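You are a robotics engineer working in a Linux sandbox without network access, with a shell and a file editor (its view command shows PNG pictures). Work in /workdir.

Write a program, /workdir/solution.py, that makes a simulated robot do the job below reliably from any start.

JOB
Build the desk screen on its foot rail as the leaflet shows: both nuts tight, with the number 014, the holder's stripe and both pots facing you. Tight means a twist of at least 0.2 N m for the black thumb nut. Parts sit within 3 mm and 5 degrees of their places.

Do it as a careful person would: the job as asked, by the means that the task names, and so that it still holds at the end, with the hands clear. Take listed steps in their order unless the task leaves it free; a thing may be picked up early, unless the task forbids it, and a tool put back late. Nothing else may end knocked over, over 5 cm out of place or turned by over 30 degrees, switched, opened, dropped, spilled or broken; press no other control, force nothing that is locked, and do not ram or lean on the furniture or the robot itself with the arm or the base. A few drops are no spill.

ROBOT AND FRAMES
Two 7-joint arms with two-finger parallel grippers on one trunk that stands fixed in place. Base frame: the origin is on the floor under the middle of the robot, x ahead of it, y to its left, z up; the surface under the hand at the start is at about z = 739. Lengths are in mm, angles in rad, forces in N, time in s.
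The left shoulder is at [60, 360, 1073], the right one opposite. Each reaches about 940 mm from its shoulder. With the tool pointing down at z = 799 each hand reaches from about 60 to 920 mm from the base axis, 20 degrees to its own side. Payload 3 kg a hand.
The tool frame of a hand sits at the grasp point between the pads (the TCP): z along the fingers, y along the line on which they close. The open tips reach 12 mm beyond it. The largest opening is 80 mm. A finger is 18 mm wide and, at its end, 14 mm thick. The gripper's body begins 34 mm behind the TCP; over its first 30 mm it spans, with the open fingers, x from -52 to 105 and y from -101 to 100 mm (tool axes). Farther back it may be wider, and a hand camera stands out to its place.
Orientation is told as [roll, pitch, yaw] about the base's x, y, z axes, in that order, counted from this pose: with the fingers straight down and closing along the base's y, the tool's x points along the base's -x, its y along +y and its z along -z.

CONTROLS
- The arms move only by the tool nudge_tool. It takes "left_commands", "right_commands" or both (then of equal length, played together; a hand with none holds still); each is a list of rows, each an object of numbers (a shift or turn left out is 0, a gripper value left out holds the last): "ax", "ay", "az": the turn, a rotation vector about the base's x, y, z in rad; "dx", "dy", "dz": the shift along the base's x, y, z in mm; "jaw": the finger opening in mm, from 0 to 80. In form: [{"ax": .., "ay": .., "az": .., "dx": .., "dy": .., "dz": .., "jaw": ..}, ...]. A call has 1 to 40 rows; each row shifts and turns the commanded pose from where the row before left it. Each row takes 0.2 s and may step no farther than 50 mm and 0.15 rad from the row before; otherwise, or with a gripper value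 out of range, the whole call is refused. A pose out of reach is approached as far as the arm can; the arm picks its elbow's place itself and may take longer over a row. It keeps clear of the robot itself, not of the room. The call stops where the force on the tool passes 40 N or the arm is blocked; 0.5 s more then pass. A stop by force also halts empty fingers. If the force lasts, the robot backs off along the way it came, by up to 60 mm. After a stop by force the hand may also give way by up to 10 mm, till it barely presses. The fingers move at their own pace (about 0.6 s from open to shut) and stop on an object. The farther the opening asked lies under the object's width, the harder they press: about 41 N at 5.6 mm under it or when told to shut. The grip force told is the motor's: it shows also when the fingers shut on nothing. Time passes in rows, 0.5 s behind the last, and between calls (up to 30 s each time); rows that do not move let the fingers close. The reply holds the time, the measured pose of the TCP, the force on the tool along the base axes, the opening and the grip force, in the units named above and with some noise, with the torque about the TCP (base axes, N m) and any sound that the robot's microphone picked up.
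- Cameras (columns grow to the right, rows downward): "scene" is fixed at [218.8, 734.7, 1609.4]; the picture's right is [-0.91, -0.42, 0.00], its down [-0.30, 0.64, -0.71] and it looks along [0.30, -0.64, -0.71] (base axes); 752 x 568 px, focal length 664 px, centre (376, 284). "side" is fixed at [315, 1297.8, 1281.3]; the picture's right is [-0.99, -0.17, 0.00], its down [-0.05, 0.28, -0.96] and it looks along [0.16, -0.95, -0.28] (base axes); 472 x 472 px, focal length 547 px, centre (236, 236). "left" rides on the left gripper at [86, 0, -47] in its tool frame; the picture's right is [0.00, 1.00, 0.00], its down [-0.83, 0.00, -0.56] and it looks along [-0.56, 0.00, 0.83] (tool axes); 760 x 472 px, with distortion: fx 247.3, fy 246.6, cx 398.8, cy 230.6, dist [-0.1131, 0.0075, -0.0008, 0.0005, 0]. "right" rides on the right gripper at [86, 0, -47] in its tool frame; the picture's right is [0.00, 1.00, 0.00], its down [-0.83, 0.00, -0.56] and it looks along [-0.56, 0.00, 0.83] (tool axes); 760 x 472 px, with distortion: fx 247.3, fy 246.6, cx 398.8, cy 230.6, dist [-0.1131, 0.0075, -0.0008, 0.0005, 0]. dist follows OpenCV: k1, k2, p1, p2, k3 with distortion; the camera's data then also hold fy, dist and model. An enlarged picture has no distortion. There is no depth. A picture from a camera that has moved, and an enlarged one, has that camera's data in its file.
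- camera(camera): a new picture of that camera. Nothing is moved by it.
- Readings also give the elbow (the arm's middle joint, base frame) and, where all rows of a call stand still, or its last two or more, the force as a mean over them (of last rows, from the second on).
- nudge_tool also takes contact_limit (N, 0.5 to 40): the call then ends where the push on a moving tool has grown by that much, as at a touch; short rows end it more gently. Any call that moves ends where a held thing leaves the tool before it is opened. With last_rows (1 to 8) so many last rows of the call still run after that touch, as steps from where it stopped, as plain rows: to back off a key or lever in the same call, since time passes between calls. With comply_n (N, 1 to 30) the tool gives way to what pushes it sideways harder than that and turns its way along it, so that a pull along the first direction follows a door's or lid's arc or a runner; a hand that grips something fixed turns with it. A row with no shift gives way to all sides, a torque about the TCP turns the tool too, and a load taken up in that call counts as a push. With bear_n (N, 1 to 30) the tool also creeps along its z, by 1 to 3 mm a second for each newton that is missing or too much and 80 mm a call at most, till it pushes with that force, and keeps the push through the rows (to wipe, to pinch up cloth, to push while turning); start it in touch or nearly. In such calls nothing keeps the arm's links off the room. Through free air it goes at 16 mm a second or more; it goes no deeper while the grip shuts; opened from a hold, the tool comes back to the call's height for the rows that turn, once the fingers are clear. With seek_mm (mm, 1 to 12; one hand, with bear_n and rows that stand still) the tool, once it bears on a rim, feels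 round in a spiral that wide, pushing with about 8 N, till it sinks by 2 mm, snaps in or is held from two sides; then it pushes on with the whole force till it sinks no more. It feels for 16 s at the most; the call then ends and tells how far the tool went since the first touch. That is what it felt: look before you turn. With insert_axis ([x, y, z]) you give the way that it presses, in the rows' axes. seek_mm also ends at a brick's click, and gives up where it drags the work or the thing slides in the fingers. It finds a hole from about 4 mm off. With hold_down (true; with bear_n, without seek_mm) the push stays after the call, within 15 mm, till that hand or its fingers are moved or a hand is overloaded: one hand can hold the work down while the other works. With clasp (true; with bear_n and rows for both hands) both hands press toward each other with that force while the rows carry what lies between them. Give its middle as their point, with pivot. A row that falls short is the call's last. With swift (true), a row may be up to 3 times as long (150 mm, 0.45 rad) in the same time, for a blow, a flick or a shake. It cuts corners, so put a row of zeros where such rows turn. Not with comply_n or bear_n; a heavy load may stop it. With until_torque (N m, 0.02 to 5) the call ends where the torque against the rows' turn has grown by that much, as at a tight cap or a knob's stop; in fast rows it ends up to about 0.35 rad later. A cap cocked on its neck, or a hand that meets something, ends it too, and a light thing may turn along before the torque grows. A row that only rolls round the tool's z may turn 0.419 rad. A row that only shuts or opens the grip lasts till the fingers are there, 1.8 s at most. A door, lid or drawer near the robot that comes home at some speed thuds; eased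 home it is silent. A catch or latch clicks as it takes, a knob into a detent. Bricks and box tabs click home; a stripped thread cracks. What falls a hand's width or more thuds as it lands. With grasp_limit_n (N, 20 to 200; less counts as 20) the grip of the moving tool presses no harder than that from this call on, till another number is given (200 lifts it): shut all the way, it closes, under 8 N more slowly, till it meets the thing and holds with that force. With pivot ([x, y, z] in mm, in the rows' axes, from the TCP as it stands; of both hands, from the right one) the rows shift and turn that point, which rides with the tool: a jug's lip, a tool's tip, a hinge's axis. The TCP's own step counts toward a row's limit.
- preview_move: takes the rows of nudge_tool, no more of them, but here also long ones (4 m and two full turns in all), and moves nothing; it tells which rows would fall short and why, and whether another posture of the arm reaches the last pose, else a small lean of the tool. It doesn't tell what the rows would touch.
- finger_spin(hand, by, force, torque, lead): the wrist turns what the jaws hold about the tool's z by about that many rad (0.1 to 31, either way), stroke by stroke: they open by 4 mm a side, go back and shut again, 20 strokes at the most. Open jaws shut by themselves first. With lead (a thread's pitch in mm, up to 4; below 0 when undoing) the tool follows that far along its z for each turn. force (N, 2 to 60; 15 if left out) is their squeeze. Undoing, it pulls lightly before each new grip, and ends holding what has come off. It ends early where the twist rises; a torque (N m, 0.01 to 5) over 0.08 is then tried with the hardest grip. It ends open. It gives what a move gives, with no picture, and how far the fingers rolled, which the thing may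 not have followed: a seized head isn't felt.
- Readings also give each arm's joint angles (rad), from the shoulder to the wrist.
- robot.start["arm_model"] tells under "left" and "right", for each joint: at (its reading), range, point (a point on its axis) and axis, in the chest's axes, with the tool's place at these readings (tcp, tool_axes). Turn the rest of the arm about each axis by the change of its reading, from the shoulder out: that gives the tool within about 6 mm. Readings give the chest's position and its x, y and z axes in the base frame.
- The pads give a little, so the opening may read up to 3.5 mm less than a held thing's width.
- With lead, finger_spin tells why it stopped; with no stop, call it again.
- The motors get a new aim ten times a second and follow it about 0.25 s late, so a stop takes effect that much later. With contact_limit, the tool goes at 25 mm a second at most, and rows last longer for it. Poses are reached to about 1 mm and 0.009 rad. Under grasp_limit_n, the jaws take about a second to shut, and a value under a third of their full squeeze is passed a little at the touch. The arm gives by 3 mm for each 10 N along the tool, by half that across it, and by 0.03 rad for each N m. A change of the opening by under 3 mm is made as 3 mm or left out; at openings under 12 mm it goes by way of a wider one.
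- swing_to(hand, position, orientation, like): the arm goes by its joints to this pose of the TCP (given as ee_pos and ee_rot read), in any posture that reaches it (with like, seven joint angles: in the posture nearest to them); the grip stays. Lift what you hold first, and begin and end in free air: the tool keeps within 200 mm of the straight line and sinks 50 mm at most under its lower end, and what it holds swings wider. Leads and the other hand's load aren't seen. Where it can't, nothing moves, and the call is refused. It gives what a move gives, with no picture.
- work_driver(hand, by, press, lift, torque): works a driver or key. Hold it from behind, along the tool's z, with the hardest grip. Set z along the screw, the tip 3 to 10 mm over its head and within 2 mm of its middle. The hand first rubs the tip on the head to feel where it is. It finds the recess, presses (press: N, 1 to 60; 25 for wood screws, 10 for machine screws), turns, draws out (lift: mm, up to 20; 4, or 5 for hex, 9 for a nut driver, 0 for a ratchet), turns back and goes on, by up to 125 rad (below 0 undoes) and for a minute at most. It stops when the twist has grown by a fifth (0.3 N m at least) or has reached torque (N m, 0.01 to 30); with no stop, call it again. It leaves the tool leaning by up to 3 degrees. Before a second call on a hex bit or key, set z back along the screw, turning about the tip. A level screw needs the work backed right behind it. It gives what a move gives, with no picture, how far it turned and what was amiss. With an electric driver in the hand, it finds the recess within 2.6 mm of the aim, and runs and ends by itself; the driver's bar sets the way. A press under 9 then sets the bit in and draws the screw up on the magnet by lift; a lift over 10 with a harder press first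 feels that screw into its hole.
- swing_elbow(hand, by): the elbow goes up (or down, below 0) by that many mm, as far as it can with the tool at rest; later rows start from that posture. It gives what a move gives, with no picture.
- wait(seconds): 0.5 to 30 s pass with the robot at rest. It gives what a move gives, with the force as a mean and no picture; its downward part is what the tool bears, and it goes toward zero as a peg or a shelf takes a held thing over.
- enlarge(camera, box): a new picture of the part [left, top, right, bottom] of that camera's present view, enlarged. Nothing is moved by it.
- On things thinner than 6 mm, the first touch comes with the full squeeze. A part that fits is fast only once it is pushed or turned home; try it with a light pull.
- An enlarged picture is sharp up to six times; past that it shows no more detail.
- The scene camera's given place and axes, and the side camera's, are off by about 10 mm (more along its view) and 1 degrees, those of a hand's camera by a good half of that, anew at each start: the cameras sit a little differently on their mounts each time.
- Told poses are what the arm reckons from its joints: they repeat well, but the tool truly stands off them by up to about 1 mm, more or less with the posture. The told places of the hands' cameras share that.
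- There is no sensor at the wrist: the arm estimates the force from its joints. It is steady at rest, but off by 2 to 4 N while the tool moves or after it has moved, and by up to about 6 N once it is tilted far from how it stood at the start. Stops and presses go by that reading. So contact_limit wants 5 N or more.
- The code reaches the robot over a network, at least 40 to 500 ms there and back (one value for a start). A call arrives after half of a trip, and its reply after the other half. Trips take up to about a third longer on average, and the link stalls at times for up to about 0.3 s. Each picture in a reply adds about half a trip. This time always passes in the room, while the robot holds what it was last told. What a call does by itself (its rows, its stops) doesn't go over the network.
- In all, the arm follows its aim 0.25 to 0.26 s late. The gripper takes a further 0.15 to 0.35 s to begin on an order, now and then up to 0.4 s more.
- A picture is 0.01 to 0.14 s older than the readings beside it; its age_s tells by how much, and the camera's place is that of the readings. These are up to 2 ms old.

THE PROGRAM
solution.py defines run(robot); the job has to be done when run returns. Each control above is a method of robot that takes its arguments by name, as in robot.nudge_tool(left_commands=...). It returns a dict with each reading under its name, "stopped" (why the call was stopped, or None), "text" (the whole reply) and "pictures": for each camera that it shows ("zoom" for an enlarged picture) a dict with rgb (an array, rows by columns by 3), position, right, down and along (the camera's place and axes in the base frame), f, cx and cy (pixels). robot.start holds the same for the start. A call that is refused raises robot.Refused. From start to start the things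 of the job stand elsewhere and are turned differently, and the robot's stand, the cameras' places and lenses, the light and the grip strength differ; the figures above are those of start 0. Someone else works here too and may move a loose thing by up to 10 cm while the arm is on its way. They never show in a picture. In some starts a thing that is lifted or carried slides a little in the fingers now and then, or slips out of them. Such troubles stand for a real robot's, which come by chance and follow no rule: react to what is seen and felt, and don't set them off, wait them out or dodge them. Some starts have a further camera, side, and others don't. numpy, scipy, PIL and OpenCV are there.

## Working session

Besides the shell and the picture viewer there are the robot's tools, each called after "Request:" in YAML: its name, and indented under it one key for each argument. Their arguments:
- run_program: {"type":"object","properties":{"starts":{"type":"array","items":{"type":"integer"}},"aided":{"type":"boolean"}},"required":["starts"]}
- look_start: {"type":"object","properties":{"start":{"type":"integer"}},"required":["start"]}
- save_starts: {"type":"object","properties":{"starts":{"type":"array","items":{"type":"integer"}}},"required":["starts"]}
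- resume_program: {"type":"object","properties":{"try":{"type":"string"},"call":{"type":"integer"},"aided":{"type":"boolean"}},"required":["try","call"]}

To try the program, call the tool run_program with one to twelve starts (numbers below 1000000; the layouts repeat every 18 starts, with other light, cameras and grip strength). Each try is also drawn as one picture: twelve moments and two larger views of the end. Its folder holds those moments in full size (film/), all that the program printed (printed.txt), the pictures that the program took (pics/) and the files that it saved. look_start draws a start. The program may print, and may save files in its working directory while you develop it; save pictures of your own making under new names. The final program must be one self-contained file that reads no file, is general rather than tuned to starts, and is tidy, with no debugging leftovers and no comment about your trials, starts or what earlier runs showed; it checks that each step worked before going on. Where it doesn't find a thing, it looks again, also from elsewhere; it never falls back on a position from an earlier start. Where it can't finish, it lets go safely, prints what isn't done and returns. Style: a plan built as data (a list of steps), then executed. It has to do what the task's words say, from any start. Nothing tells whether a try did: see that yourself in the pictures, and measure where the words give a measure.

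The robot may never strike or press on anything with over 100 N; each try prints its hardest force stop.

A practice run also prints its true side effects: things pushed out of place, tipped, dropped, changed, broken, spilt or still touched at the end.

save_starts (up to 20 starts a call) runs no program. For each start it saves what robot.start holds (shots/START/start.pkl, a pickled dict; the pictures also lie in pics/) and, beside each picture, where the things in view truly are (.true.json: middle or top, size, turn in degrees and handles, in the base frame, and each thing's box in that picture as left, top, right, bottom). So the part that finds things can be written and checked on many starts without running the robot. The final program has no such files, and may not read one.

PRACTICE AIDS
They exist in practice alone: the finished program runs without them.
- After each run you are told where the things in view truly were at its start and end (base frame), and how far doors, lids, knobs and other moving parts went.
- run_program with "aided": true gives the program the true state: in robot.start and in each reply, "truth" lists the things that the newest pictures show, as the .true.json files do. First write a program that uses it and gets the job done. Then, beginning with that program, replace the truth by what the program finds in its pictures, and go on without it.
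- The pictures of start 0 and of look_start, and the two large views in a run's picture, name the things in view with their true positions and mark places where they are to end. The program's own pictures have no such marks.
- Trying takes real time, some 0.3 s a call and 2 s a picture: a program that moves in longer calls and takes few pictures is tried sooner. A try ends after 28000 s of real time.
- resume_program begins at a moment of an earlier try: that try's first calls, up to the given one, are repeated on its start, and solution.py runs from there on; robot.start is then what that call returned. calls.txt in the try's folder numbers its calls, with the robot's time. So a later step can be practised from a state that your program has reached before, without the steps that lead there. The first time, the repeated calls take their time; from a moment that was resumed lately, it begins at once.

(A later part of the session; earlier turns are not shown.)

```bash
cd /workdir/dev; cat src/25_parts* src/26_steps* src/27_grips*
```

```text
# ---------------------------------------------------------------- the parts, in mm at the usual size
# A part's x runs along the screen to the robot's right, its y away from the robot, its z up from its underside.

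RAIL_TOP, SPIGOT_X, SPIGOT_TOP = 15.6, 205.5, 56.0
POST_TOP, STUD_TOP, PANEL_TOP, POCKET_RAIL_TOP, TOP_RAIL_TOP = 222.3, 248.0, 95.2, 30.0, 14.0
POCKET_X, POCKET_TOP, PEG_X, PEG_LENGTH, HOLDER_TOP, SLOT_FLOOR = 100.2, 22.1, 40.0, 11.0, 16.0, 3.5
TILES = {"tile 0": (-40.1, 17.8), "tile 1": (-1.1, 12.8), "tile 4": (40.0, 19.8)}  # the slot's x, half the width
POTS = {"caddy": (-POCKET_X, 38.0, ORANGE), "cup": (POCKET_X, 75.0, GREEN)}
HOOK = 24.0  # how far a pot's hook reaches down from its rim
FIGURES = {"tile 0": [(-8.2, 23, -8.2, 41), (8.2, 23, 8.2, 41), (-3.5, 18.1, 3.5, 18.1), (-3.5, 45.8, 3.5, 45.8)],
           "tile 1": [(2.2, 15.5, 2.2, 44), (-7, 39.8, 0, 45.3)],
           "tile 4": [(5.7, 15.6, 5.7, 42), (-9, 24.7, 14, 24.7), (-9.5, 27.8, 3, 43)]}  # strokes: x, z to x, z
MARKED = ("holder", *TILES)  # only a mark tells their front from their back
SIDES = (-1, 1)
STANDS = ("post board", "tile stand", "holder rest")
LONG = ("panel", "top rail", "pocket rail", "post")
FACES = (Z, Y, -Y, -Z, X, -X)
ON_PEGS = unit([(0, k * PEG_LENGTH, 8.9) for k in SIDES])  # what is up when the holder leans on its pegs and an edge
RESTS = {"post": (Z, X, Y), "panel": (Z, Y), "pocket rail": (Z, -Z, -Y, Y), "top rail": (Z, Y), "nut": (Z, -Z, X),
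         "holder": (*FACES, *ON_PEGS), "cup": (Z, -Z, X, -X, Y, unit((0, -51, 8))), "caddy": (*FACES, unit((0, -14, 8))),
         "post board": (Z,), "tile stand": (Z,), "holder rest": (Z, Y)}  # what can be up, if not any of the faces


def ring(x, z, radius):
    angles = np.linspace(0, 2 * np.pi, 12, endpoint=False)
    return np.c_[x + radius * np.cos(angles), radius * np.sin(angles), np.full(12, z)]


def shape_of(kind, size):
    """The shape of a kind of part, for a kit of that relative size."""
    def pot(top, colour):
        return dict(blocks=[((-28, -21.8, 0), (28, 21.8, top), (1, 1, 4.7), colour),
                            ((-10, 21.8, top - 4), (10, 30, top), 0, colour),
                            ((-9.7, 26.8, top - HOOK), (9.7, 29.8, top - 4), 0.6, colour)],
                    cuts=[((-25.3, -19.3, 3), (25.3, 19.3, top))])

    def stroke(x0, z0, x1, z1):
        a, b = np.array([(x0, -3 / size, z0), (x1, -3 / size, z1)])
        side = 1.9 * unit(np.cross(b - a, Y))
        return np.array([a - side, b - side, b + side, a + side]), -Y, GREY

    stripe = np.array([(-55.3, -11.9, 4.2), (55.3, -11.9, 4.2), (55.3, -11.9, 9.7), (-55.3, -11.9, 9.7)])
    plans = {
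        "foot rail": dict(blocks=[((-223.6, -16.1, 0), (223.6, 16.1, RAIL_TOP), 1.6, GREY)]
                          + [((k * SPIGOT_X - 5.85, -5.85, RAIL_TOP), (k * SPIGOT_X + 5.85, 5.85, SPIGOT_TOP), 1.5, BLACK)
                             for k in SIDES]
                          + [((k * 223.6, -11.9, 0), (k * 245.5, 11.9, 2.5), 0, GREY) for k in SIDES]),
        "post": dict(blocks=[((-16, -12, 0), (16, 12, POST_TOP), 1, GREY)],
                     cuts=[((k * 9.1, -6.4, 0), (k * 16, 6.4, POST_TOP)) for k in SIDES],
                     rods=[(0, 0, POST_TOP, STUD_TOP, 2.8, GREY)], perch=12),
        "panel": dict(blocks=[((-195.6, -6.05, 0), (195.6, 6.05, PANEL_TOP), 1, WOOD)], perch=8),
        "pocket rail": dict(blocks=[((-195.6, -6, 0), (195.6, 6, POCKET_RAIL_TOP), 1.1, GREY)]
                            + [((k * POCKET_X - 13.4, -17.1, 1), (k * POCKET_X + 13.4, -6, POCKET_TOP), 0.5, BLACK)
                               for k in SIDES],
                            cuts=[((k * POCKET_X - 10.4, -14, 4), (k * POCKET_X + 10.4, -9, POCKET_TOP)) for k in SIDES]),
        "top rail": dict(blocks=[((-223.5, -13.1, 0), (223.5, 13.1, TOP_RAIL_TOP), 0, GREY)],
                         marks=[(ring(k * x, TOP_RAIL_TOP, r), Z, BLACK) for k in SIDES
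                                for x, r in ((SPIGOT_X, 3.9), (PEG_X, 4.3))]),
        "nut": dict(rods=[(0, 0, 3.5, 16, 13.5, BLACK), (0, 0, 0, 3.5, 7, BLACK)], marks=[(ring(0, 16, 3.35), Z, BLACK)]),
        "holder": dict(blocks=[((-65.8, -11.9, 0), (65.8, 11.9, HOLDER_TOP), 1.3, BLUE)],
                       cuts=[((x - half - 0.55, -3.5 / size, SLOT_FLOOR), (x + half + 0.55, 3.5 / size, HOLDER_TOP))
                             for x, half in TILES.values()],
                       rods=[(k * PEG_X, 0, -PEG_LENGTH, 0, 3.0, BLUE) for k in SIDES], marks=[(stripe, -Y, GREY)], perch=5),
        **{name: dict(blocks=[((-half, -3 / size, 0), (half, 3 / size, 52), 0.7, BLUE)], perch=4,
                      marks=[stroke(*ends) for ends in FIGURES[name]])
           for name, (_, half) in TILES.items()},
        **{name: pot(top, colour) for name, (_, top, colour) in POTS.items()},
        "post board": dict(blocks=[((-70, -35, 0), (70, 35, 12), 1, WOOD)]
                           + [((k * 35 - 5.5, -5.5, 12), (k * 35 + 5.5, 5.5, 30), 1, WOOD) for k in SIDES]),
        "tile stand": dict(blocks=[((-95, -18, 0), (95, 18, 15), 1, WOOD)]),
        "holder rest": dict(blocks=[((-70, -20, 0), (70, 20, 16), 1, WOOD)]),
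    }
    return Shape(size, **plans[kind])


@dataclass(eq=False)
class Part:
    kind: str
    shape: Shape
    pose: np.ndarray = None
    merit: float = 0.0   # how well the last survey bore it out
    fixed: bool = False  # built into the screen

    @property
    def boxes(self):
        return self.shape.boxes.at(self.pose)

    @property
    def opaque(self):
        return self.shape.opaque.at(self.pose)

    @property
    def middle(self):
        return apply(self.pose, self.shape.middle)


def lowest(shape, T):
    return shape.boxes.at(T).corners()[..., 2].min()


def resting(shape, up, yaw, place, level):
    """The pose of a shape that lies on a level surface, with that axis up and its middle over the place."""
    T = pose((*place[:2], 0), turn(yaw * Z) @ frame(up, np.roll(up, -1)).T) @ pose(-shape.middle)
    return shifted(T, (level - lowest(shape, T)) * Z)


def tippy(shape, T):
    """Whether a shape that stands like that is easily tipped over."""
    corners = shape.boxes.corners().reshape(-1, 3)
    heights = corners @ T[2, :3]
    return np.ptp(heights) > 3 * np.sort(np.ptp(corners[heights < heights.min() + 1], axis=0))[1]


def levelled(shape, T, most):
    """The pose with its most upright axis set upright, if that moves no part of the shape by more than most."""
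    axis = T[:3, np.abs(T[2, :3]).argmax()]
    level = twisted(T, apply(T, shape.middle), np.cross(axis * np.sign(axis[2]), Z))
    corners = shape.hull.corners()[0]
    return level if np.abs(apply(level, corners) - apply(T, corners)).max() < most else None


def on_table(shape, T, table, most=2.5):
    """The pose set flat on the table, if it nearly is so."""
    level = levelled(shape, T, most)
    if level is not None and abs(lowest(shape, level) - table) < most:
        return shifted(level, (table - lowest(shape, level)) * Z)


def leeway_about(T, axis, across, along, about, tip):
    """Leeway in a pose's own axes, from that across, along and about an axis of the base frame, and tipping it."""
    share = (axis @ T[:3, :3]) ** 2
    return np.r_[share / along ** 2 + (1 - share) / across ** 2, share / about ** 2 + (1 - share) / tip ** 2] ** -0.5
# ---------------------------------------------------------------- the plan: the leaflet's steps in their order

@dataclass(frozen=True)
class Step:
    name: str
    kind: str     # the part that goes in
    place: tuple  # where it ends, from the middle of the foot rail's underside
    seat: str     # the part that takes it
    depth: float  # how far it slides down into or onto that part
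    joints: tuple = ((0, 0, 0),)  # its points that meet the seat first
    ahead: float = 0.0  # how far in front of its place it comes down, till the joints nearly meet


def both_ends(x):
    return (-x, 0, 0), (x, 0, 0)


DECK = RAIL_TOP + POST_TOP + TOP_RAIL_TOP
PLAN = [
    Step("left post", "post", (-SPIGOT_X, 0, RAIL_TOP), "foot rail", SPIGOT_TOP - RAIL_TOP),
    Step("right post", "post", (SPIGOT_X, 0, RAIL_TOP), "foot rail", SPIGOT_TOP - RAIL_TOP),
    Step("lower panel", "panel", (0, 0, RAIL_TOP), "post", POST_TOP, both_ends(195)),
    Step("pocket rail", "pocket rail", (0, 0, RAIL_TOP + PANEL_TOP), "post", POST_TOP - PANEL_TOP, both_ends(195)),
    Step("upper panel", "panel", (0, 0, RAIL_TOP + PANEL_TOP + POCKET_RAIL_TOP), "post",
         POST_TOP - PANEL_TOP - POCKET_RAIL_TOP, both_ends(195)),
    Step("top rail", "top rail", (0, 0, RAIL_TOP + POST_TOP), "post", STUD_TOP - POST_TOP, both_ends(SPIGOT_X)),
    Step("left nut", "nut", (-SPIGOT_X, 0, DECK), "top rail", STUD_TOP - POST_TOP - TOP_RAIL_TOP),
    Step("right nut", "nut", (SPIGOT_X, 0, DECK), "top rail", STUD_TOP - POST_TOP - TOP_RAIL_TOP),
    Step("holder", "holder", (0, 0, DECK), "top rail", PEG_LENGTH, ((0, 0, -PEG_LENGTH),)),
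    *[Step(kind, kind, (x, 0, DECK + SLOT_FLOOR), "holder", HOLDER_TOP - SLOT_FLOOR) for kind, (x, _) in TILES.items()],
    *[Step(kind, kind, (x, -39.7, RAIL_TOP + PANEL_TOP + POCKET_TOP + 4 - top), "pocket rail", HOOK - 4,
           ((0, 28.3, top - HOOK),), ahead=9) for kind, (x, top, _) in POTS.items()],
]
LAST_STEP = {step.kind: step for step in PLAN}
# ---------------------------------------------------------------- the gripper and its grips

DOWN = np.diag([-1.0, 1.0, -1.0])  # the tool's axes at zero roll, pitch and yaw
OPEN = 80.0
FINGERS = 6  # how many of the hand's boxes are the fingers'


def pointing(yaw, pitch=0.0):
    return turn(yaw * Z) @ turn(pitch * Y) @ DOWN


def hand_boxes(opening):
    """The gripper in its tool frame: the fingers, then its body, its plug, its camera and its flange."""
    fingers = [((-half, k * (opening / 2 + inner), z0), (half, k * (opening / 2 + outer), z1)) for k in SIDES
               for half, inner, outer, z0, z1 in ((9, 0, 14.5, -6, 12), (9.5, 6, 20.5, -14, -6), (10.5, 11, 26, -34, -14))]
    return Boxes.spanning(fingers + [((-31, -102, -100), (31, 102, -34)), ((-53, -17, -80), (-31, 17, -34)),
                                     ((31, -18, -85), (108, 18, -36)), ((-48, -90, -160), (48, 90, -100))])


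def hands_at(tools, openings, swept=0.0):
    """The gripper's boxes at many poses and openings, drawn out backward by swept."""
    shut = hand_boxes(0)
    boxes = Boxes(shut.middle - swept / 2 * Z, shut.axes, shut.half + swept / 2 * Z).at(tools)
    spread = np.multiply.outer(np.broadcast_to(openings, len(tools)) / 2, np.sign(shut.middle[:, 1]))
    boxes.middle += (spread[..., None] * tools[:, None, :3, 1]).reshape(-1, 3)
    return boxes


def pinches(kind, size):
    """Where the pads can take a kind of part: (closing axis, width, the points between the pads, cost, the
    number of directions round that axis from which the hand may come)."""
    if kind == "post":
        spots = [z * Z for z in (214, 217, 195, 150, 110, 60, 15)]
        return [(Y, 24, spots, 0, 16), (X, 32, spots[2:], 0.6, 16)]
    if kind == "nut":
        turns = [turn(k * np.pi / 18 * Z) for k in range(18)]
        return ([(x, 27, [12 * Z], 0, 16) for x, _, _ in turns[::3]] + [(Z, 16, [8 * Z], 1, 16)]
                + [(x, 27, [z * Z + k * 3 * y for z in (12, 18) for k in SIDES], 1.5, 1) for x, y, _ in turns])
    if kind in TILES:
        spots = [z * Z for z in (40, 26, 12)]
        return [(Y, 6 / size, spots, 0, 16), (X, 2 * TILES[kind][1], spots, 1, 16)]
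    if kind in POTS:
        z = POTS[kind][1] - 10
        return [(X, 56, [(0, -9, z)], 0, 64), (X, 56, [(0, 0, z), (0, 9, z)], 0, 32), (Y, 52, [(0, 4, z)], 0.6, 16),
                (Y, 2.7, [(0, -20.55, z)], 1.5, 16), (X, 2.7, [(k * 26.65, 0, z) for k in SIDES], 1.5, 16)]
    width, height, z, places = {"panel": (12.1, PANEL_TOP, 77, (45, 90, 160)), "holder": (23.8, HOLDER_TOP, 8, (22, 56)),
                                "pocket rail": (12, POCKET_RAIL_TOP, 19, (35, 68, 150)),
                                "top rail": (26.2, TOP_RAIL_TOP, 7, (45, 90, 160))}[kind]
    spots = [(x, 0, z) for x in (0, *places, *-np.array(places))]
    core = [(x, 0, height / 2) for x, _, _ in spots]
    return ([(Y, width, spots, 0, 16)] + [(Z, height, core, 0.3, 16)] * (height < 60)
            + [(np.cross(up, X), 25.6, core, 2, 16) for up in ON_PEGS if kind == "holder"])


class Grips:
    """The ways to hold a part: the tool's poses in its frame, the widths between the pads and what each costs."""

    PAD, PAD_AHEAD = 9.0, 3.0  # half a pad's side, and how far its middle lies beyond the TCP

    def __init__(self, kind, shape, size):
        rows, half = [], shape.boxes.half[0]
        deepest = half - np.clip(0.4 * half, 1.2, 3.5) * (kind != "nut")
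        for axis, width, spots, cost, count in pinches(kind, size):
            angles = np.linspace(-np.pi, np.pi, count, endpoint=False)
            for spot, angle, side in itertools.product(size * np.array(spots), angles, SIDES):
                way = turn(angle * axis) @ (X if axis[2] else Z)
                toward = np.sign(way) * (np.abs(way) > 0.6) * (axis == 0)
                tip = (spot - shape.middle) * toward + self.PAD * (abs(np.cos(angle)) + abs(np.sin(angle)))
                spot = spot - toward * np.maximum(tip - deepest, 0)
                rows.append((pose(spot - self.PAD_AHEAD * way, frame(way, side * axis)), size * width, cost))
        tools, widths, costs = map(np.array, zip(*rows))
        pad = np.mgrid[-8:9:2, 0:1, -8:9:2].reshape(3, -1).T + self.PAD_AHEAD * Z
        borne = np.min([[shape.filled(apply(tool, pad + k * (width / 2 - 0.8) * Y)).mean() for k in SIDES]
                        for tool, width in zip(tools, widths)], axis=1)
        keep = (borne > 0.15) & [self._clears(shape, tool, width) for tool, width in zip(tools, widths)]
        self.tools, self.widths, self.costs = tools[keep], widths[keep], (costs + 1.5 * (1 - borne) ** 2)[keep]

    @staticmethod
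    def _clears(shape, tool, width):
        hand = hand_boxes(width + 2)
        fingers = hand.middle[:FINGERS, None] + hand.half[:FINGERS, None] * np.mgrid[-1:1:5j, -1:1:3j, -1:1:5j].reshape(3, -1).T
        return not shape.filled(apply(tool, fingers.reshape(-1, 3))).any() and hand[FINGERS:].at(tool).gaps(shape.boxes).min() > 2


def like_poses(kind, T):
    """The poses in which a part looks and fits as it does in that one."""
    count = 12 if kind == "nut" else 2 if kind in ("post", "panel", "top rail") else 1
    return np.array([T @ pose(R=turn(2 * np.pi * k / count * Z)) for k in range(count)])
```

```bash
cd /workdir/dev; cat src/40_arm* src/50_world* src/55_subject*
```

```text
# ---------------------------------------------------------------- the arms

def finger_lines(opening):
    """The edges of both fingers that the hand's camera sees."""
    lines = np.array([((8.27, 8.2, 10.03), (8.17, 0, 9.98)), ((8.57, 9.3, 8.63), (8.67, 9.3, -5.62)),
                      ((8.92, 7.9, -5.97), (-8.68, 8.1, -5.73)), ((-8.68, 8.1, -5.73), (-8.78, 0, -5.43)),
                      ((-8.78, 0, -5.43), (-9.05, 0, 0.57)), ((8.77, 14.1, 8.78), (8.92, 14.15, -5.62)),
                      ((9.22, 15, -5.67), (9.57, 24.6, -20.72)), ((8.92, 7.9, -5.97), (9.58, 17.4, -21.72)),
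                      ((9.18, 15.9, -22.42), (9.18, 12.5, -22.47)), ((10.38, 11.7, -22.51), (10.2, 11.35, -28.16)),
                      ((9.97, 25.25, -21.12), (10.01, 25.35, -30.22))]) + opening / 2 * Y
    return Wire(np.concatenate([lines, lines * (1, -1, 1)]))


class Chain:
    """An arm's kinematics, for many postures at once."""

    EASY = np.array([0, -0.1, 0, 2.0, 0, 1.2, -0.8])

    def __init__(self, model, chest, tool):
        self.rest, self.limits = np.array(model["at"]), np.array(model["range"])
        self.points, self.axes, self.tool = np.array(model["point"]) + chest, unit(model["axis"]), tool
        self.skew = np.cross(np.eye(3), self.axes[:, None])
        self.shoulder = self.points[0]

    def forward(self, joints):
        """The tool's poses, and the points and axes of the joints."""
        count = len(joints)
        R, p = np.tile(np.eye(3), (count, 1, 1)), np.zeros((count, 3))
        change = (joints - self.rest)[..., None, None]
        turns = np.eye(3) + np.sin(change) * self.skew + (1 - np.cos(change)) * (self.skew @ self.skew)
        points, axes = np.zeros((2, count, 7, 3))
        for k in range(7):
            points[:, k], axes[:, k] = R @ self.points[k] + p, R @ self.axes[k]
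            R = R @ turns[:, k]
            p = points[:, k] - R @ self.points[k]
        tools = np.tile(np.eye(4), (count, 1, 1))
        tools[:, :3, :3], tools[:, :3, 3] = R, p
        return tools @ self.tool, points, axes

    def solve(self, goals, joints, rounds, easy=None):
        """Postures for the goals, by least motion from the given ones or drawn toward the posture easy.

        Also tells how much room each has (rad) to the joints' limits and to a straight arm; below 0 it fails.
        """
        for remaining in range(rounds, -1, -1):
            tools, points, axes = self.forward(joints)
            error = np.c_[(goals[:, :3, 3] - tools[:, :3, 3]) / 300,
                          rotvec(goals[:, :3, :3] @ tools[:, :3, :3].transpose(0, 2, 1))]
            if remaining:
                J = np.concatenate([np.cross(axes, tools[:, None, :3, 3] - points) / 300, axes], 2).transpose(0, 2, 1)
                pull = np.zeros_like(joints)
                if easy is not None and remaining > 4:
                    tight = joints - np.clip(joints, self.limits[:, 0] + 0.6, self.limits[:, 1] - 0.6)
                    pull = 0.25 * (easy - joints) * (1, 0.3, 1, 0, 0.5, 0, 0) - 0.8 * tight
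                rest = error[..., None] - J @ pull[..., None]
                step = pull + (J.transpose(0, 2, 1) @ np.linalg.solve(J @ J.transpose(0, 2, 1) + 2e-3 * np.eye(6), rest))[..., 0]
                step /= np.maximum(1, np.abs(step).max(1, keepdims=True) / 0.5)
                joints = np.clip(joints + step, *self.limits.T)
        room = np.minimum(joints - self.limits[:, 0], self.limits[:, 1] - joints).min(1)
        room = np.minimum(room, joints[:, 3] - 0.55)
        return joints, np.where(np.linalg.norm(error, axis=1) < 0.012, room, -1.0)

    def reach(self, goals):
        """Easy postures for the goals, and the room in each."""
        wrists = goals[:, :3, 3] - 207 * goals[:, :3, 2] - self.shoulder
        joints, room = np.tile(self.EASY, (len(goals), 1)), np.full(len(goals), -1.0)
        joints[:, 0] = self.axes[0, 2] * np.arctan2(wrists[:, 1], wrists[:, 0])
        near = np.linalg.norm(wrists, axis=1) < 815
        if near.any():
            joints[near], room[near] = self.solve(goals[near], joints[near], 20, joints[near])
        return joints, room

    def link_boxes(self, joints):
        """The wrist, the forearm's bulge, the forearm and the upper arm, for each posture."""
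        tools, points, axes = self.forward(joints)
        flange, wrist, elbow = tools[:, :3, 3] - 207 * tools[:, :3, 2], points[:, 5], points[:, 3]
        inward = axes[:, 4] * np.sign((axes[:, 4] * (elbow - wrist)).sum(1, keepdims=True))
        bulge = wrist + 38 * axes[:, 5]
        first, last = np.stack([flange, bulge, wrist, elbow], 1), np.stack([wrist, bulge + 150 * inward, elbow, points[:, 1]], 1)
        along = unit(last - first)
        side = unit(np.cross(along, np.stack([tools[:, :3, 2], axes[:, 5], axes[:, 3], axes[:, 3]], 1)))
        half = np.zeros(along.shape) + [(50, 65, 70), (55, 48, 95), (55, 75, 75), (65, 75, 75)]
        half[..., 0] += np.linalg.norm(last - first, axis=-1) / 2
        return Boxes((first + last) / 2, np.stack([along, side, np.cross(along, side)], -1), half)


def steps_along(start, path, stride, swing):
    """Poses from start through the path's corners, at most stride (mm) and swing (rad) apart."""
    poses = []
    for a, b in zip([start, *path], path):
        distance, angle = apart(a, b)
        count = max(1, int(np.ceil(max(distance / stride, angle / swing))))
        poses += [between(a, b, (k + 1) / count) for k in range(count)]
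    return poses


class Hand:
    """One arm with its gripper and its camera."""

    def __init__(self, robot, name):
        self.robot, self.name = robot, name
        self.side = 1 if name == "left" else -1
        self.load = self.grip = self.grasp = None  # the part it holds, the grip's number, the tool's pose in the part's frame
        self.read(robot.start)
        self.aim, self.jaw = self.pose, OPEN
        self.chain = Chain(robot.start["arm_model"][name], robot.start["chest position"], self.pose)
        self.lens = robot.start["pictures"][name]
        self.told_mount = self.mount = inverse(self.pose) @ self.told_camera(self.lens)
        self.calibrated = False
        self.parking = pose((330, 660 * self.side, 1180), pointing(0.6 * self.side))
        self.parked = self.chain.link_boxes(self.chain.reach(self.parking[None])[0])

    @property
    def gripper(self):
        return hand_boxes(self.width).at(self.pose)

    @property
    def boxes(self):
        return Boxes.join([self.gripper, self.chain.link_boxes(self.joints[None])])

    def read(self, reply):
        def reading(key):
            return np.array(reply[f"{self.name}_{key}"], float)
        self.pose = pose(reading("ee_pos"), Rotation.from_euler("xyz", reading("ee_rot")).as_matrix() @ DOWN)
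        self.joints, self.width = reading("joint angles"), float(reading("gripper_width"))
        self.force, self.torque = reading("ft_force"), reading("torque")
        self.stopped, self.text = reply["stopped"], reply["text"]
        if self.load:
            self.load.pose = self.pose @ inverse(self.grasp)

    def rows(self, poses):
        rows = []
        for a, b in zip([self.aim, *poses], poses):
            step = np.r_[b[:3, 3] - a[:3, 3], rotvec(b[:3, :3] @ a[:3, :3].T)]
            rows.append(dict(zip(("dx", "dy", "dz", "ax", "ay", "az"), step.tolist())))
        return rows

    def play(self, poses, jaw=None, **options):
        """Plays one row for each pose. False if it was stopped."""
        for first in range(0, len(poses), 40):
            rows = self.rows(poses[first:first + 40])
            if jaw is not None:
                rows[0]["jaw"] = self.jaw = float(np.clip(jaw, 0, OPEN))
            self.read(self.robot.nudge_tool(**{f"{self.name}_commands": rows}, **options))
            if not self.arrived(poses[first:first + 40][-1]):
                return False
        return True

    def arrived(self, goal):
        """Whether the last rows got to their goal. Notes the pose that the next ones start from."""
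        distance, angle = apart(self.pose, goal)
        if not self.stopped and (distance > 12 or angle > 0.08):
            self.stopped = "fell short"
        self.aim = self.pose if self.stopped else goal
        return not self.stopped

    def move(self, *path, stride=48.0, swing=0.145, **options):
        return self.play(steps_along(self.aim, path, stride, swing), **options)

    def set_jaw(self, opening, **options):
        return self.play([self.aim], jaw=opening, **options)

    def use(self, control, **arguments):
        """Calls one of the controls that move the arm by themselves."""
        self.read(getattr(self.robot, control)(hand=self.name, **arguments))
        self.aim = self.pose

    def steady_torque(self):
        """The mean torque at rest."""
        return np.mean([self.robot.wait(seconds=1.0)[f"{self.name}_torque"] for _ in range(6)], axis=0)

    def swing(self, goal, joints):
        """Goes by the joints to the goal, in that posture."""
        try:
            self.use("swing_to", position=goal[:3, 3].tolist(), like=joints.tolist(),
                     orientation=Rotation.from_matrix(goal[:3, :3] @ DOWN).as_euler("xyz").tolist())
        except self.robot.Refused:
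            self.move(goal)

    @staticmethod
    def told_camera(picture):
        left, _, right = np.linalg.svd(np.column_stack([picture[key] for key in ("right", "down", "along")]))
        return pose(picture["position"], left @ right)

    def pixels(self, points, tool):
        """Where points show in the camera's whole picture when the tool is there."""
        local = apply(inverse(tool @ self.mount), points)
        flat = local[:, :2] / np.maximum(local[:, 2:], 0.3 * np.linalg.norm(local, axis=1, keepdims=True))
        r2 = (flat ** 2).sum(1, keepdims=True)
        k1, k2 = self.lens["dist"][:2]
        return flat * (1 + k1 * r2 + k2 * r2 ** 2) * self.lens["f"] + (self.lens["cx"], self.lens["cy"])

    def snap(self, box):
        picture = self.robot.enlarge(camera=self.name, box=[int(v) for v in box])["pictures"]["zoom"]
        self.pose = self.told_camera(picture) @ inverse(self.told_mount)
        own = hand_boxes(self.width)[:8].grown(1.0).at(self.pose)
        return View(picture, self.pose @ self.mount, self.pose, own, int(self.name == "right"))

    def look(self, points, border=20.0):
        """An enlarged view that takes in the points and a border (mm) round them."""
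        points = np.concatenate([points + k * border * way for way in (X, Y, Z) for k in SIDES])
        size = np.array(self.lens["rgb"].shape[1::-1])
        pixels = np.clip(self.pixels(points, self.pose), 0, size)
        extent = size * np.clip((np.ptp(pixels, axis=0) / size).max(), 1 / 6, 0.7)
        corner = np.clip((pixels.min(0) + pixels.max(0) - extent) / 2, 0, size - extent)
        return self.snap(np.r_[corner, corner + extent])

    def calibrate(self):
        """Finds how the camera truly sits on the hand, from the open fingers in its view."""
        if self.calibrated:
            return
        fingers = finger_lines(OPEN)
        ends = apply(self.pose, fingers.edges[:, :3])
        views = [self.look(half, 14) for half in np.split(ends, 2)]
        for view in views:
            view.screens, tool = Boxes(), view.tool
        shifts = np.array(list(itertools.product(np.arange(-14, 15, 3.5), np.arange(-14, 15, 3.5), np.arange(-30, 31, 5))))
        shifts = shifts[np.argsort(np.linalg.norm(shifts * (1, 1, 0.5), axis=1))] @ views[0].camera[:3, :3].T
        best = Fit(tool)
        for batch in np.array_split(shifts, 12):
            fits = [fit_pose(fingers, tool, views, 2.5, (12, 12, 12, 0.001, 0.001, 0.001), start=shifted(tool, shift))
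                    for shift in batch]
            fits = [fit_pose(fingers, tool, views, 1.5, (12, 12, 12, 0.02, 0.01, 0.02), start=fit.pose)
                    for fit in sorted(fits, key=lambda fit: -fit.support)[:4]]
            best = max(best, *fits, key=lambda fit: fit.support)
            if best.support > 0.8:
                break
        if best.support > 0.65:
            self.mount, self.calibrated = inverse(best.pose) @ tool @ self.mount, True


def move_together(goals):
    """Moves both hands straight to their goals at once."""
    count = max(len(steps_along(hand.aim, [goal], 48, 0.145)) for hand, goal in goals.items())
    commands = {f"{hand.name}_commands":
                hand.rows([between(hand.aim, goal, min(1, (k + 1) / count)) for k in range(count + 1)])
                for hand, goal in goals.items()}
    reply = next(iter(goals)).robot.nudge_tool(**commands)
    for hand, goal in goals.items():
        hand.read(reply)
        hand.arrived(goal)
# ---------------------------------------------------------------- what is where

KIT = ("top rail", "pocket rail", "nut", "nut", "cup", "caddy", "panel", "panel", "post", "post", "holder",
       "tile 4", "tile 0", "tile 1")  # in the order in which they are looked for


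class World:
    """The table, the foot rail and the parts, as last seen. A part that isn't found has no pose."""

    def __init__(self):
        self.table, self.size, self.foot = 739.0, 1.0, None
        self.parts, self.leaflets, self.bare, self.greys = [], Boxes(), None, None

    @property
    def known(self):
        return [part for part in self.parts if part.pose is not None]

    @property
    def loose(self):
        return [part for part in self.known if part.kind in KIT and not part.fixed]

    def obstacles(self, without=()):
        top = Boxes.spanning([(*AREA[0] - (0, 300), self.table - 80), (*AREA[1] + 300, self.table)])
        return Boxes.join([top, self.leaflets.grown((25, 3, 15))] + [p.boxes for p in self.known if p not in without])

    def screens(self, part):
        """What may hide the part."""
        return Boxes.join(other.opaque for other in self.known if other is not part)

    def take_stock(self, views):
        """Searches a survey's views for all that isn't built in yet."""
        survey = Survey(views, self.table)
        finder, first = Finder(survey), self.foot is None
        if first and not self._find_foot_rail(finder):
            return
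        survey.cover(self.leaflets)
        earlier = [(part.kind, part.pose) for part in self.known if not part.fixed]
        for part in self.known:
            if part.fixed:
                survey.cover(part.boxes, part.shape.faces[:, 6])
            else:
                part.pose = None
        for part in self.parts:
            if part.pose is None:
                fit = finder.find(part, self.known, [T for kind, T in earlier if kind == part.kind])
                part.merit = fit.merit
                if fit.merit > (0.17 if part.kind in TILES else 0.28 if part.kind in LONG + STANDS else 0.2):
                    part.pose = fit.pose
                    survey.cover(part.boxes, part.shape.faces[:, 6])
                if first and part.kind in ("pocket rail", "holder"):
                    self._adjust(survey)
        self.greys = survey.greys
        self.bare = survey.bare_table(Boxes.join(part.boxes for part in self.loose if part.kind != "panel"))

    def _find_foot_rail(self, finder):
        T, self.size, merit = finder.find_foot_rail()
        if merit > 0.25:
            self.parts = [Part(kind, shape_of(kind, self.size)) for kind in ("foot rail", *KIT, *STANDS)]
            self.foot = self.parts[0]
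            self.foot.pose, self.foot.fixed, self.table = T, True, T[2, 3]
            self._adjust(finder.survey)
            self.leaflets = finder.find_leaflets()
        return self.foot is not None

    def _adjust(self, survey):
        flat = [part for part in self.known if part.kind in ("foot rail", "top rail", "pocket rail", "nut", "post")
                and on_table(part.shape, part.pose, self.table, 0.5) is not None]
        self.size = adjust(survey.views, flat, self.size)
        self.table = survey.table = self.foot.pose[2, 3]
        for part in self.parts:
            part.shape = shape_of(part.kind, self.size)
class Subject:
    """The edges of some parts round a point, and how well pictures would pin those parts down."""

    def __init__(self, parts, point, radius, screens):
        self.pieces = []
        for part in parts:
            edges = part.shape.edges[np.linalg.norm(apply(part.pose, part.shape.edges[:, :3]) - point, axis=1) < radius]
            others = Boxes.join([screens] + [other.opaque for other in parts if other is not part])
            self.pieces += [(part, thinned(edges, 100), others)] * (len(edges) > 1)
        self.points = np.concatenate([apply(part.pose, edges[:, :3]) for part, edges, _ in self.pieces])
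        self.front = parts[0].pose[:3, 1] * (parts[0].kind in MARKED)

    def insight(self, camera):
        """For each part, the inverse covariance of its shift and its turn (in mm at its rim) after one picture."""
        eye, result = camera[:3, 3], []
        for part, edges, others in self.pieces:
            points, _, seen = part.shape.outline(apply(inverse(part.pose), eye), edges)
            points = apply(part.pose, points)
            (x, y, z), lever, sight = apply(inverse(camera), points).T, points - points.mean(0), points.mean(0) - eye
            seen &= (np.abs(x) < z) & (y > -0.75 * z) & (y < 0.75 * z - np.minimum(np.abs(x), 0.45 * z)) & ~others.hide(eye, points)
            across = unit(np.cross(edges[:, 3:6] @ part.pose[:3, :3].T, points - eye))
            slope = np.c_[across, np.cross(lever, across) / np.linalg.norm(lever, axis=1).max()][seen] / (0.5 + z[seen, None] / 400)
            doubt = np.linalg.inv(slope.T @ slope + np.eye(6) / 10 ** 2) + 0.3 ** 2 * np.eye(6)
            doubt[:3, :3] += np.outer(sight, sight) * 0.007 ** 2
            result.append(np.linalg.inv(doubt))
        return np.array(result)

    def worth(self, cameras, earlier):
        """How good each camera's picture would be beside those of the earlier cameras."""
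        def sharpness(insights):
            return -2 * np.log(np.linalg.inv(insights).diagonal(axis1=-2, axis2=-1)).mean((1, 2))
        insights = np.array([self.insight(camera) for camera in cameras])
        worth = sharpness(insights + sum(map(self.insight, earlier))) + 0.2 * sharpness(insights)
        sights = unit(self.points.mean(0) - cameras[:, :3, 3])
        facing = np.abs(sights @ self.front)
        for camera in earlier:
            sight = unit(self.points.mean(0) - camera[:3, 3])
            worth -= 5 * np.maximum(sights @ sight - 0.7, 0)
            facing = np.maximum(facing, abs(sight @ self.front))
        return np.where(sharpness(insights) > -6, worth + 2.5 * facing, -np.inf)
```

```bash
cd /workdir/dev; cat src/60_plan*
```

```text
# ---------------------------------------------------------------- planning grips, ways and viewpoints

BACK = 45.0   # how far from a grip the hand begins to go straight in
HOVER = 25.0  # how far over its seat a part is held to be looked at
TRUNK = Boxes.spanning([(-150, -250, 0), (140, 250, 1700)])


@dataclass
class Carry:
    """One move of a part by one hand, to its seat or to a spot on the table."""
    part: Part
    hand: Hand
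    grip: int
    goal: np.ndarray
    seats: bool
    cost: float


class Planner:
    def __init__(self, world, hands):
        self.world, self.hands = world, hands
        self.random, self.all_grips, self.failed = np.random.default_rng(0), {}, []

    def grips(self, part):
        if part.kind not in self.all_grips:
            self.all_grips[part.kind] = Grips(part.kind, part.shape, self.world.size)
        return self.all_grips[part.kind]

    def place_of(self, step):
        return self.world.foot.pose @ pose(self.world.size * np.array(step.place))

    def built(self, steps):
        """The boxes of the parts that those steps put in."""
        shapes = {part.kind: part.shape for part in self.world.parts}
        return Boxes.join(shapes[step.kind].boxes.at(self.place_of(step)) for step in steps)

    def in_place(self, part, step, slack=1.0):
        middle = pose(part.shape.middle)
        return part.kind == step.kind and any(max(np.divide(apart(T @ middle, self.place_of(step) @ middle), (4.2, 0.13))) < slack
                                              for T in like_poses(part.kind, part.pose))

    @contextmanager
    def attempt(self, hand, tool):
        """Remembers the hand's goal if it meets trouble, so that later plans differ."""
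        self.failed.append((hand, tool))
        yield
        self.failed.pop()

    def _failures(self, hand, tools, near):
        """How often the hand has met trouble near each of these poses."""
        return sum((np.abs(tools - tool) < (0.3, 0.3, 0.3, near)).all((1, 2)) for culprit, tool in self.failed if culprit is hand)

    def rate(self, part, poses, obstacles, rise=BACK, care=1.0):
        """The cost of taking or leaving the part at each pose with each hand and grip; endless where it can't be done."""
        grips, poses = self.grips(part), np.reshape(poses, (-1, 4, 4))
        tools = poses[:, None] @ grips.tools
        result = np.full((len(poses), len(self.hands), len(grips.tools)), np.inf)
        p, g = np.nonzero((tools[..., 2, 2] < -0.3) & (np.abs(tools[..., 2, 1]) < 0.75))
        tools, solid = tools[p, g], Boxes.join([obstacles, TRUNK])
        gaps = np.minimum(hands_at(tools, grips.widths[g] + 8, BACK).gaps(solid, 25.0),
                          hands_at(shifted(tools, rise * Z), grips.widths[g]).gaps(solid, 25.0)).reshape(-1, FINGERS + 4)
        fingers, body = gaps[:, :FINGERS].min(1) - 0.7, gaps[:, FINGERS:].min(1)
        lever = np.linalg.norm((tools[:, :3, 3] - transformed(poses[p], part.shape.middle[None])[:, 0])[:, :2], axis=1)
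        cost = grips.costs[g] + care * (2 * np.arccos(np.minimum(-tools[:, 2, 2], 1)) ** 2 + lever / 120)
        cost += np.exp(-np.abs(fingers) / 2) + 8 * np.exp(-np.abs(body) / 3.5)
        p, g, tools, cost = (item[(fingers > 0) & (body > 0)] for item in (p, g, tools, cost))
        for k, hand in enumerate(self.hands):
            joints, room = hand.chain.reach(tools)
            able = room > 0.05
            if able.any():
                ends = np.concatenate([tools[able], tools[able] @ pose(-BACK * Z), shifted(tools[able], rise * Z)])
                postures, room = hand.chain.solve(ends, np.tile(joints[able], (3, 1)), 8)
                solid = Boxes.join([obstacles, self.hands[1 - k].parked.grown(45)])
                links = hand.chain.link_boxes(postures).gaps(solid, 25.0).reshape(3, able.sum(), -1).min((0, 2))
                room = room.reshape(3, -1).min(0)
                strain = 12 * np.maximum(0.4 - room, 0) ** 2 + 2 * np.exp(-np.abs(links) / 8)
                strain += 0.04 * (joints[able, 6] - Chain.EASY[6]) ** 2 + 0.3 * joints[able, 0] ** 2
                strain += 2 * self._failures(hand, tools[able], 15)
                result[p[able], k, g[able]] = np.where((room > 0.05) & (links > 0), cost[able] + strain, np.inf)
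        return result.reshape(len(poses), -1)

    def rate_pick(self, part, without=()):
        """The costs of taking the part from where it is; endless if another loose part lies on it."""
        others = Boxes.join(other.boxes for other in self.world.loose if other not in (part, *without))
        lifted = part.shape.boxes.at([shifted(part.pose, rise * Z) for rise in (0, 10, 25, BACK)])
        gaps = lifted.gaps(others).reshape(4, -1).min(1)
        covered = gaps.min() < min(gaps[0], 0) - 4
        return self.rate(part, part.pose, self.world.obstacles((part, *without))) + (np.inf if covered else 0)

    def rate_seat(self, part, step, without=()):
        """The costs of seating the part when the step's turn has come; endless if a loose part is in its way."""
        place, rise = self.place_of(step), step.depth * self.world.size + HOVER
        others = Boxes.join(other.boxes for other in self.world.loose if other not in (part, *without))
        blocked = part.shape.boxes.at([shifted(place, up * Z) for up in np.linspace(0, rise, 6)]).gaps(others).min() < 1.5
        obstacles = Boxes.join([self.world.obstacles((part, *without)), self.built(PLAN[:PLAN.index(step)])])
        costs = self.rate(part, like_poses(part.kind, place), obstacles, rise, care=2.0)
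        tools = self.grips(part).tools
        unfit = np.abs(tools[:, :2, 2:]).max((1, 2)) > 0.1 if part.kind == "nut" else np.abs(tools[:, 2, 1]) > 0.1
        costs[:, np.tile(unfit, len(self.hands))] = np.inf
        return costs + (np.inf if blocked else 0)

    def spots(self, part, count):
        """Poses for the part on bare stretches of the table, and what speaks against each."""
        world, shape, found = self.world, part.shape, []
        others = Boxes.join([self.built(PLAN), world.leaflets] + [other.boxes for other in world.known if other is not part])
        heights = others.corners()[..., 2] - world.table
        room = CELL * ndimage.distance_transform_edt(world.bare & ~footprint(others[heights.min(1) < 50]))
        ups = RESTS.get(part.kind, FACES) if part.pose[2, 2] < 0.8 else (Z,)
        for up in ups:
            rest = resting(shape, up, 0, (0, 0), world.table)
            tall, height = footprint(others[heights.max(1) > 42]), 2 * np.abs(up) @ shape.hull.half[0]
            for other in world.loose:
                tall[cells_of(other.middle)] |= other is not part and height > 42
            yaws = self.random.uniform(-np.pi, np.pi, 16000)
            yaws[::2] = rotvec(world.foot.pose[:3, :3])[2] + np.round(yaws[::2] * 4 / np.pi) * np.pi / 4
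            poses = np.tile(np.eye(4), (len(yaws), 1, 1))
            poses[:, :3, :3] = Rotation.from_rotvec(np.outer(yaws, Z)).as_matrix()
            poses[:, :2, 3] = places = self.random.uniform((330, -520), (800, 520), (len(yaws), 2))
            corners = apply(rest, shape.hull.corners()[0])
            outline = np.unique(np.linspace(corners[:, None], corners, 9)[..., :2].reshape(-1, 2).round(), axis=0)
            clear = room[cells_of(outline @ poses[:, :2, :2].transpose(0, 2, 1) + places[:, None])].min(1)
            open_air = CELL * ndimage.distance_transform_edt(~tall)[cells_of(places)]
            against = np.maximum(1 - clear / 40, 0) * 2 + np.maximum(1 - open_air / 140, 0) * 4
            against += np.linalg.norm((places - (520, 0)) / (400, 1000), axis=1)
            against += tippy(shape, rest) * (1 + np.abs(places[:, 1]) / 300)
            rank = np.where(clear > 12, against + self.random.random(len(yaws)), np.inf)
            for _ in range(min(count // len(ups), np.isfinite(rank).sum())):
                k = rank.argmin()
                found.append((poses[k] @ rest, against[k]))
                rank += 1.5 * np.exp(-np.linalg.norm(places - places[k], axis=1) / 60)
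                rank[k] = np.inf
        return np.reshape([T for T, _ in found], (-1, 4, 4)), np.array([against for _, against in found])

    def route(self, part, step, aside=False):
        """The first carry of the best series that brings the part to its seat; with aside, by way of the table."""
        holders = [hand for hand in self.hands if hand.load is part]
        count = len(self.grips(part).tools)
        if holders:
            start = np.full((1, len(self.hands) * count), np.inf)
            start[0, self.hands.index(holders[0]) * count + holders[0].grip] = 0
        else:
            start = self.rate_pick(part)
        if not np.isfinite(start.min()):
            return None
        ends = self.rate_seat(part, step, self.world.loose if aside else ())
        spots, against = np.zeros((0, 4, 4)), np.zeros(0)
        if aside or (start + ends).min() > start.min() + ends.min() + 4 or holders and not np.isfinite(ends.min()):
            spots, against = self.spots(part, 60 if part.kind == "nut" else 150)
        obstacles = Boxes.join([self.world.obstacles([part]), self.built(PLAN[:PLAN.index(step)]).grown(5)])
        costs = np.concatenate([start, *([self.rate(part, spots, obstacles)] if len(spots) else []), ends])
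        edges = np.array([(row + costs).min(1) for row in costs]) + np.r_[np.inf, against, np.zeros(len(ends))] + 3
        seats = slice(1 + len(spots), None)
        if aside or holders:
            edges[1:, seats] = np.minimum(edges[1:, seats], 40)
        if aside:
            edges[0, seats] = np.inf
        ahead = np.r_[np.full(1 + len(spots), np.inf), np.zeros(len(ends))]
        for _ in range(3):
            ahead = np.minimum(ahead, (edges + ahead).min(1))
        node = (edges[0] + ahead).argmin()
        if not np.isfinite(edges[0, node] + ahead[node]):
            return None
        hand, grip = divmod((costs[0] + costs[node]).argmin(), count)
        goal = np.concatenate([spots, like_poses(part.kind, self.place_of(step))])[node - 1]
        return Carry(part, self.hands[hand], grip, goal, node > len(spots), edges[0, node] + ahead[node])

    def blocker(self, part, step):
        """The loose part that keeps this one from being taken or from being seated, if there is one."""
        others = [other for other in self.world.loose if other is not part]
        for costs, place in ((lambda gone: self.rate_pick(part, gone), part.pose),
                             (lambda gone: self.rate_seat(part, step, gone), self.place_of(step))):
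            if not np.isfinite(costs(()).min()):
                others.sort(key=lambda other: other.boxes.gaps(part.shape.hull.at(place), 300.0).min())
                for count, other in enumerate(others):
                    if np.isfinite(costs(others[:count + 1]).min()):
                        return other

    def shut_in(self, part, step):
        """Whether the step will make the part so hard to take that it is better put elsewhere first."""
        bare = self.world.obstacles(self.world.loose)
        now, then = (self.rate(part, part.pose, Boxes.join([bare, self.built(steps).grown(2)])) for steps in ([], [step]))
        if not then.min() > now.min() + 1:
            return False
        ends = self.rate_seat(part, LAST_STEP[part.kind], self.world.loose)
        return (then + ends).min() > now.min() + ends.min() + 3

    def _clearance(self, hand, tools, joints, obstacles, opening=None):
        boxes = [hands_at(tools, opening or hand.width)]
        if hand.load:
            boxes.append(hand.load.shape.boxes.at(tools @ inverse(hand.grasp)))
        gaps = [some.gaps(Boxes.join([obstacles, TRUNK]), 32.0) for some in boxes]
        gaps.append(hand.chain.link_boxes(joints).gaps(obstacles, 32.0))
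        return np.min([gap.reshape(len(tools), -1).min(1) for gap in gaps], axis=0)

    def _around(self, hand):
        """What a hand has to keep clear of on its way."""
        world = self.world.obstacles([hand.load])
        return Boxes.join([world, world[0].grown(28)] + [other.boxes.grown(25) for other in self.hands if other is not hand])

    def _exits(self, hand, T, joints, obstacles, margin, opening=None):
        """Places in free air that the tool reaches from T in a straight line: (effort, pose, posture)."""
        inward, exits = unit((hand.chain.shoulder - T[:3, 3]) * (1, 1, 0)), []
        lengths = np.arange(0, 421, 20)
        for way in np.unique(unit([Z, 2 * Z + inward, -T[:3, 2], Z + 2 * inward]).round(1), axis=0):
            tools = np.array([shifted(T, length * way) for length in lengths])
            postures, room = hand.chain.solve(tools, np.tile(joints, (len(tools), 1)), 10)
            gaps = self._clearance(hand, tools, postures, obstacles, opening)
            free = np.logical_and.accumulate((lengths == 0) | (room >= 0.02) & (gaps > min(gaps[0] - 1, 6)))
            exits += [(lengths[k] * (1.5 - way[2] / 2), tools[k], postures[k]) for k in np.nonzero(free & (gaps > margin))[0][::3]]
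        return exits

    def way(self, hand, goal, opening=None):
        """A way to the goal through free air: the tool's poses and the postures at its stages, or None."""
        (posture,), (room,) = hand.chain.reach(goal[None])
        obstacles, limits = self._around(hand), hand.chain.limits
        for margin in (30, 18, 8) if room >= 0 else ():
            pairs = itertools.product(self._exits(hand, hand.aim, hand.joints, obstacles, margin),
                                      self._exits(hand, goal, posture, obstacles, margin, opening))
            pairs = sorted(pairs, key=lambda pair: pair[0][0] + pair[1][0] + apart(pair[0][1], pair[1][1])[0])
            plain = itertools.product((np.zeros(7), -0.5 * np.eye(7)[1]), pairs[:30] + pairs[30::4])
            detours = self.random.normal(size=(150, 7)) * np.outer(np.linspace(0.2, 0.7, 150), (1, 1, 0.5, 1, 0.5, 0.7, 0))
            for detour, ((_, first, a), (_, last, b)) in (*plain, *zip(detours, itertools.cycle(pairs[::3]))):
                count = 2 + int((np.abs(b - a) + 2 * np.abs(detour)) @ (30, 30, 30, 25, 15, 15, 10))
                postures = np.linspace(a, b, count) + np.outer(np.sin(np.linspace(0, np.pi, count)), detour)
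                tools = hand.chain.forward(postures)[0]
                if ((postures >= limits[:, 0]) & (postures <= limits[:, 1])).all() and all(
                        self._clearance(hand, tools[::n], postures[::n], obstacles, opening).min() > margin - 4 for n in (7, 1)):
                    tools[0], tools[-1] = first, last
                    stages = np.unique(np.linspace(0, count - 1, 2 + count // 45 + 3 * detour.any()).astype(int))
                    return tools[stages], postures[stages]

    def viewpoints(self, hand, subject, earlier):
        """Tool poses from which the hand's camera adds the most to the earlier views of the subject, the best first."""
        tools = []
        for yaw, dip, distance in itertools.product(np.arange(-7, 9) * np.pi / 8, np.linspace(0.15, 1.2, 5), (190, 270, 370, 500)):
            R, sight = pointing(yaw, min(0, dip - 0.75)), distance * turn(yaw * Z) @ turn(dip * Y) @ X
            tools.append(pose(subject.points.mean(0) - sight - R @ hand.mount[:3, 3], R))
        tools = np.array(tools)
        joints, room = hand.chain.reach(tools)
        free = (room > 0.15) & (self._clearance(hand, tools, joints, self._around(hand), OPEN) > 24)
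        if not free.any():
            return []
        tools, joints = tools[free], joints[free]
        score = subject.worth(tools @ hand.mount, [view.camera for view in earlier]) + self.random.uniform(0, 0.1, len(tools))
        score -= 0.12 * np.abs(joints - hand.joints).max(1) + self._failures(hand, tools, 60)
        return tools[np.argsort(-score)[:np.isfinite(score).sum()]]
```

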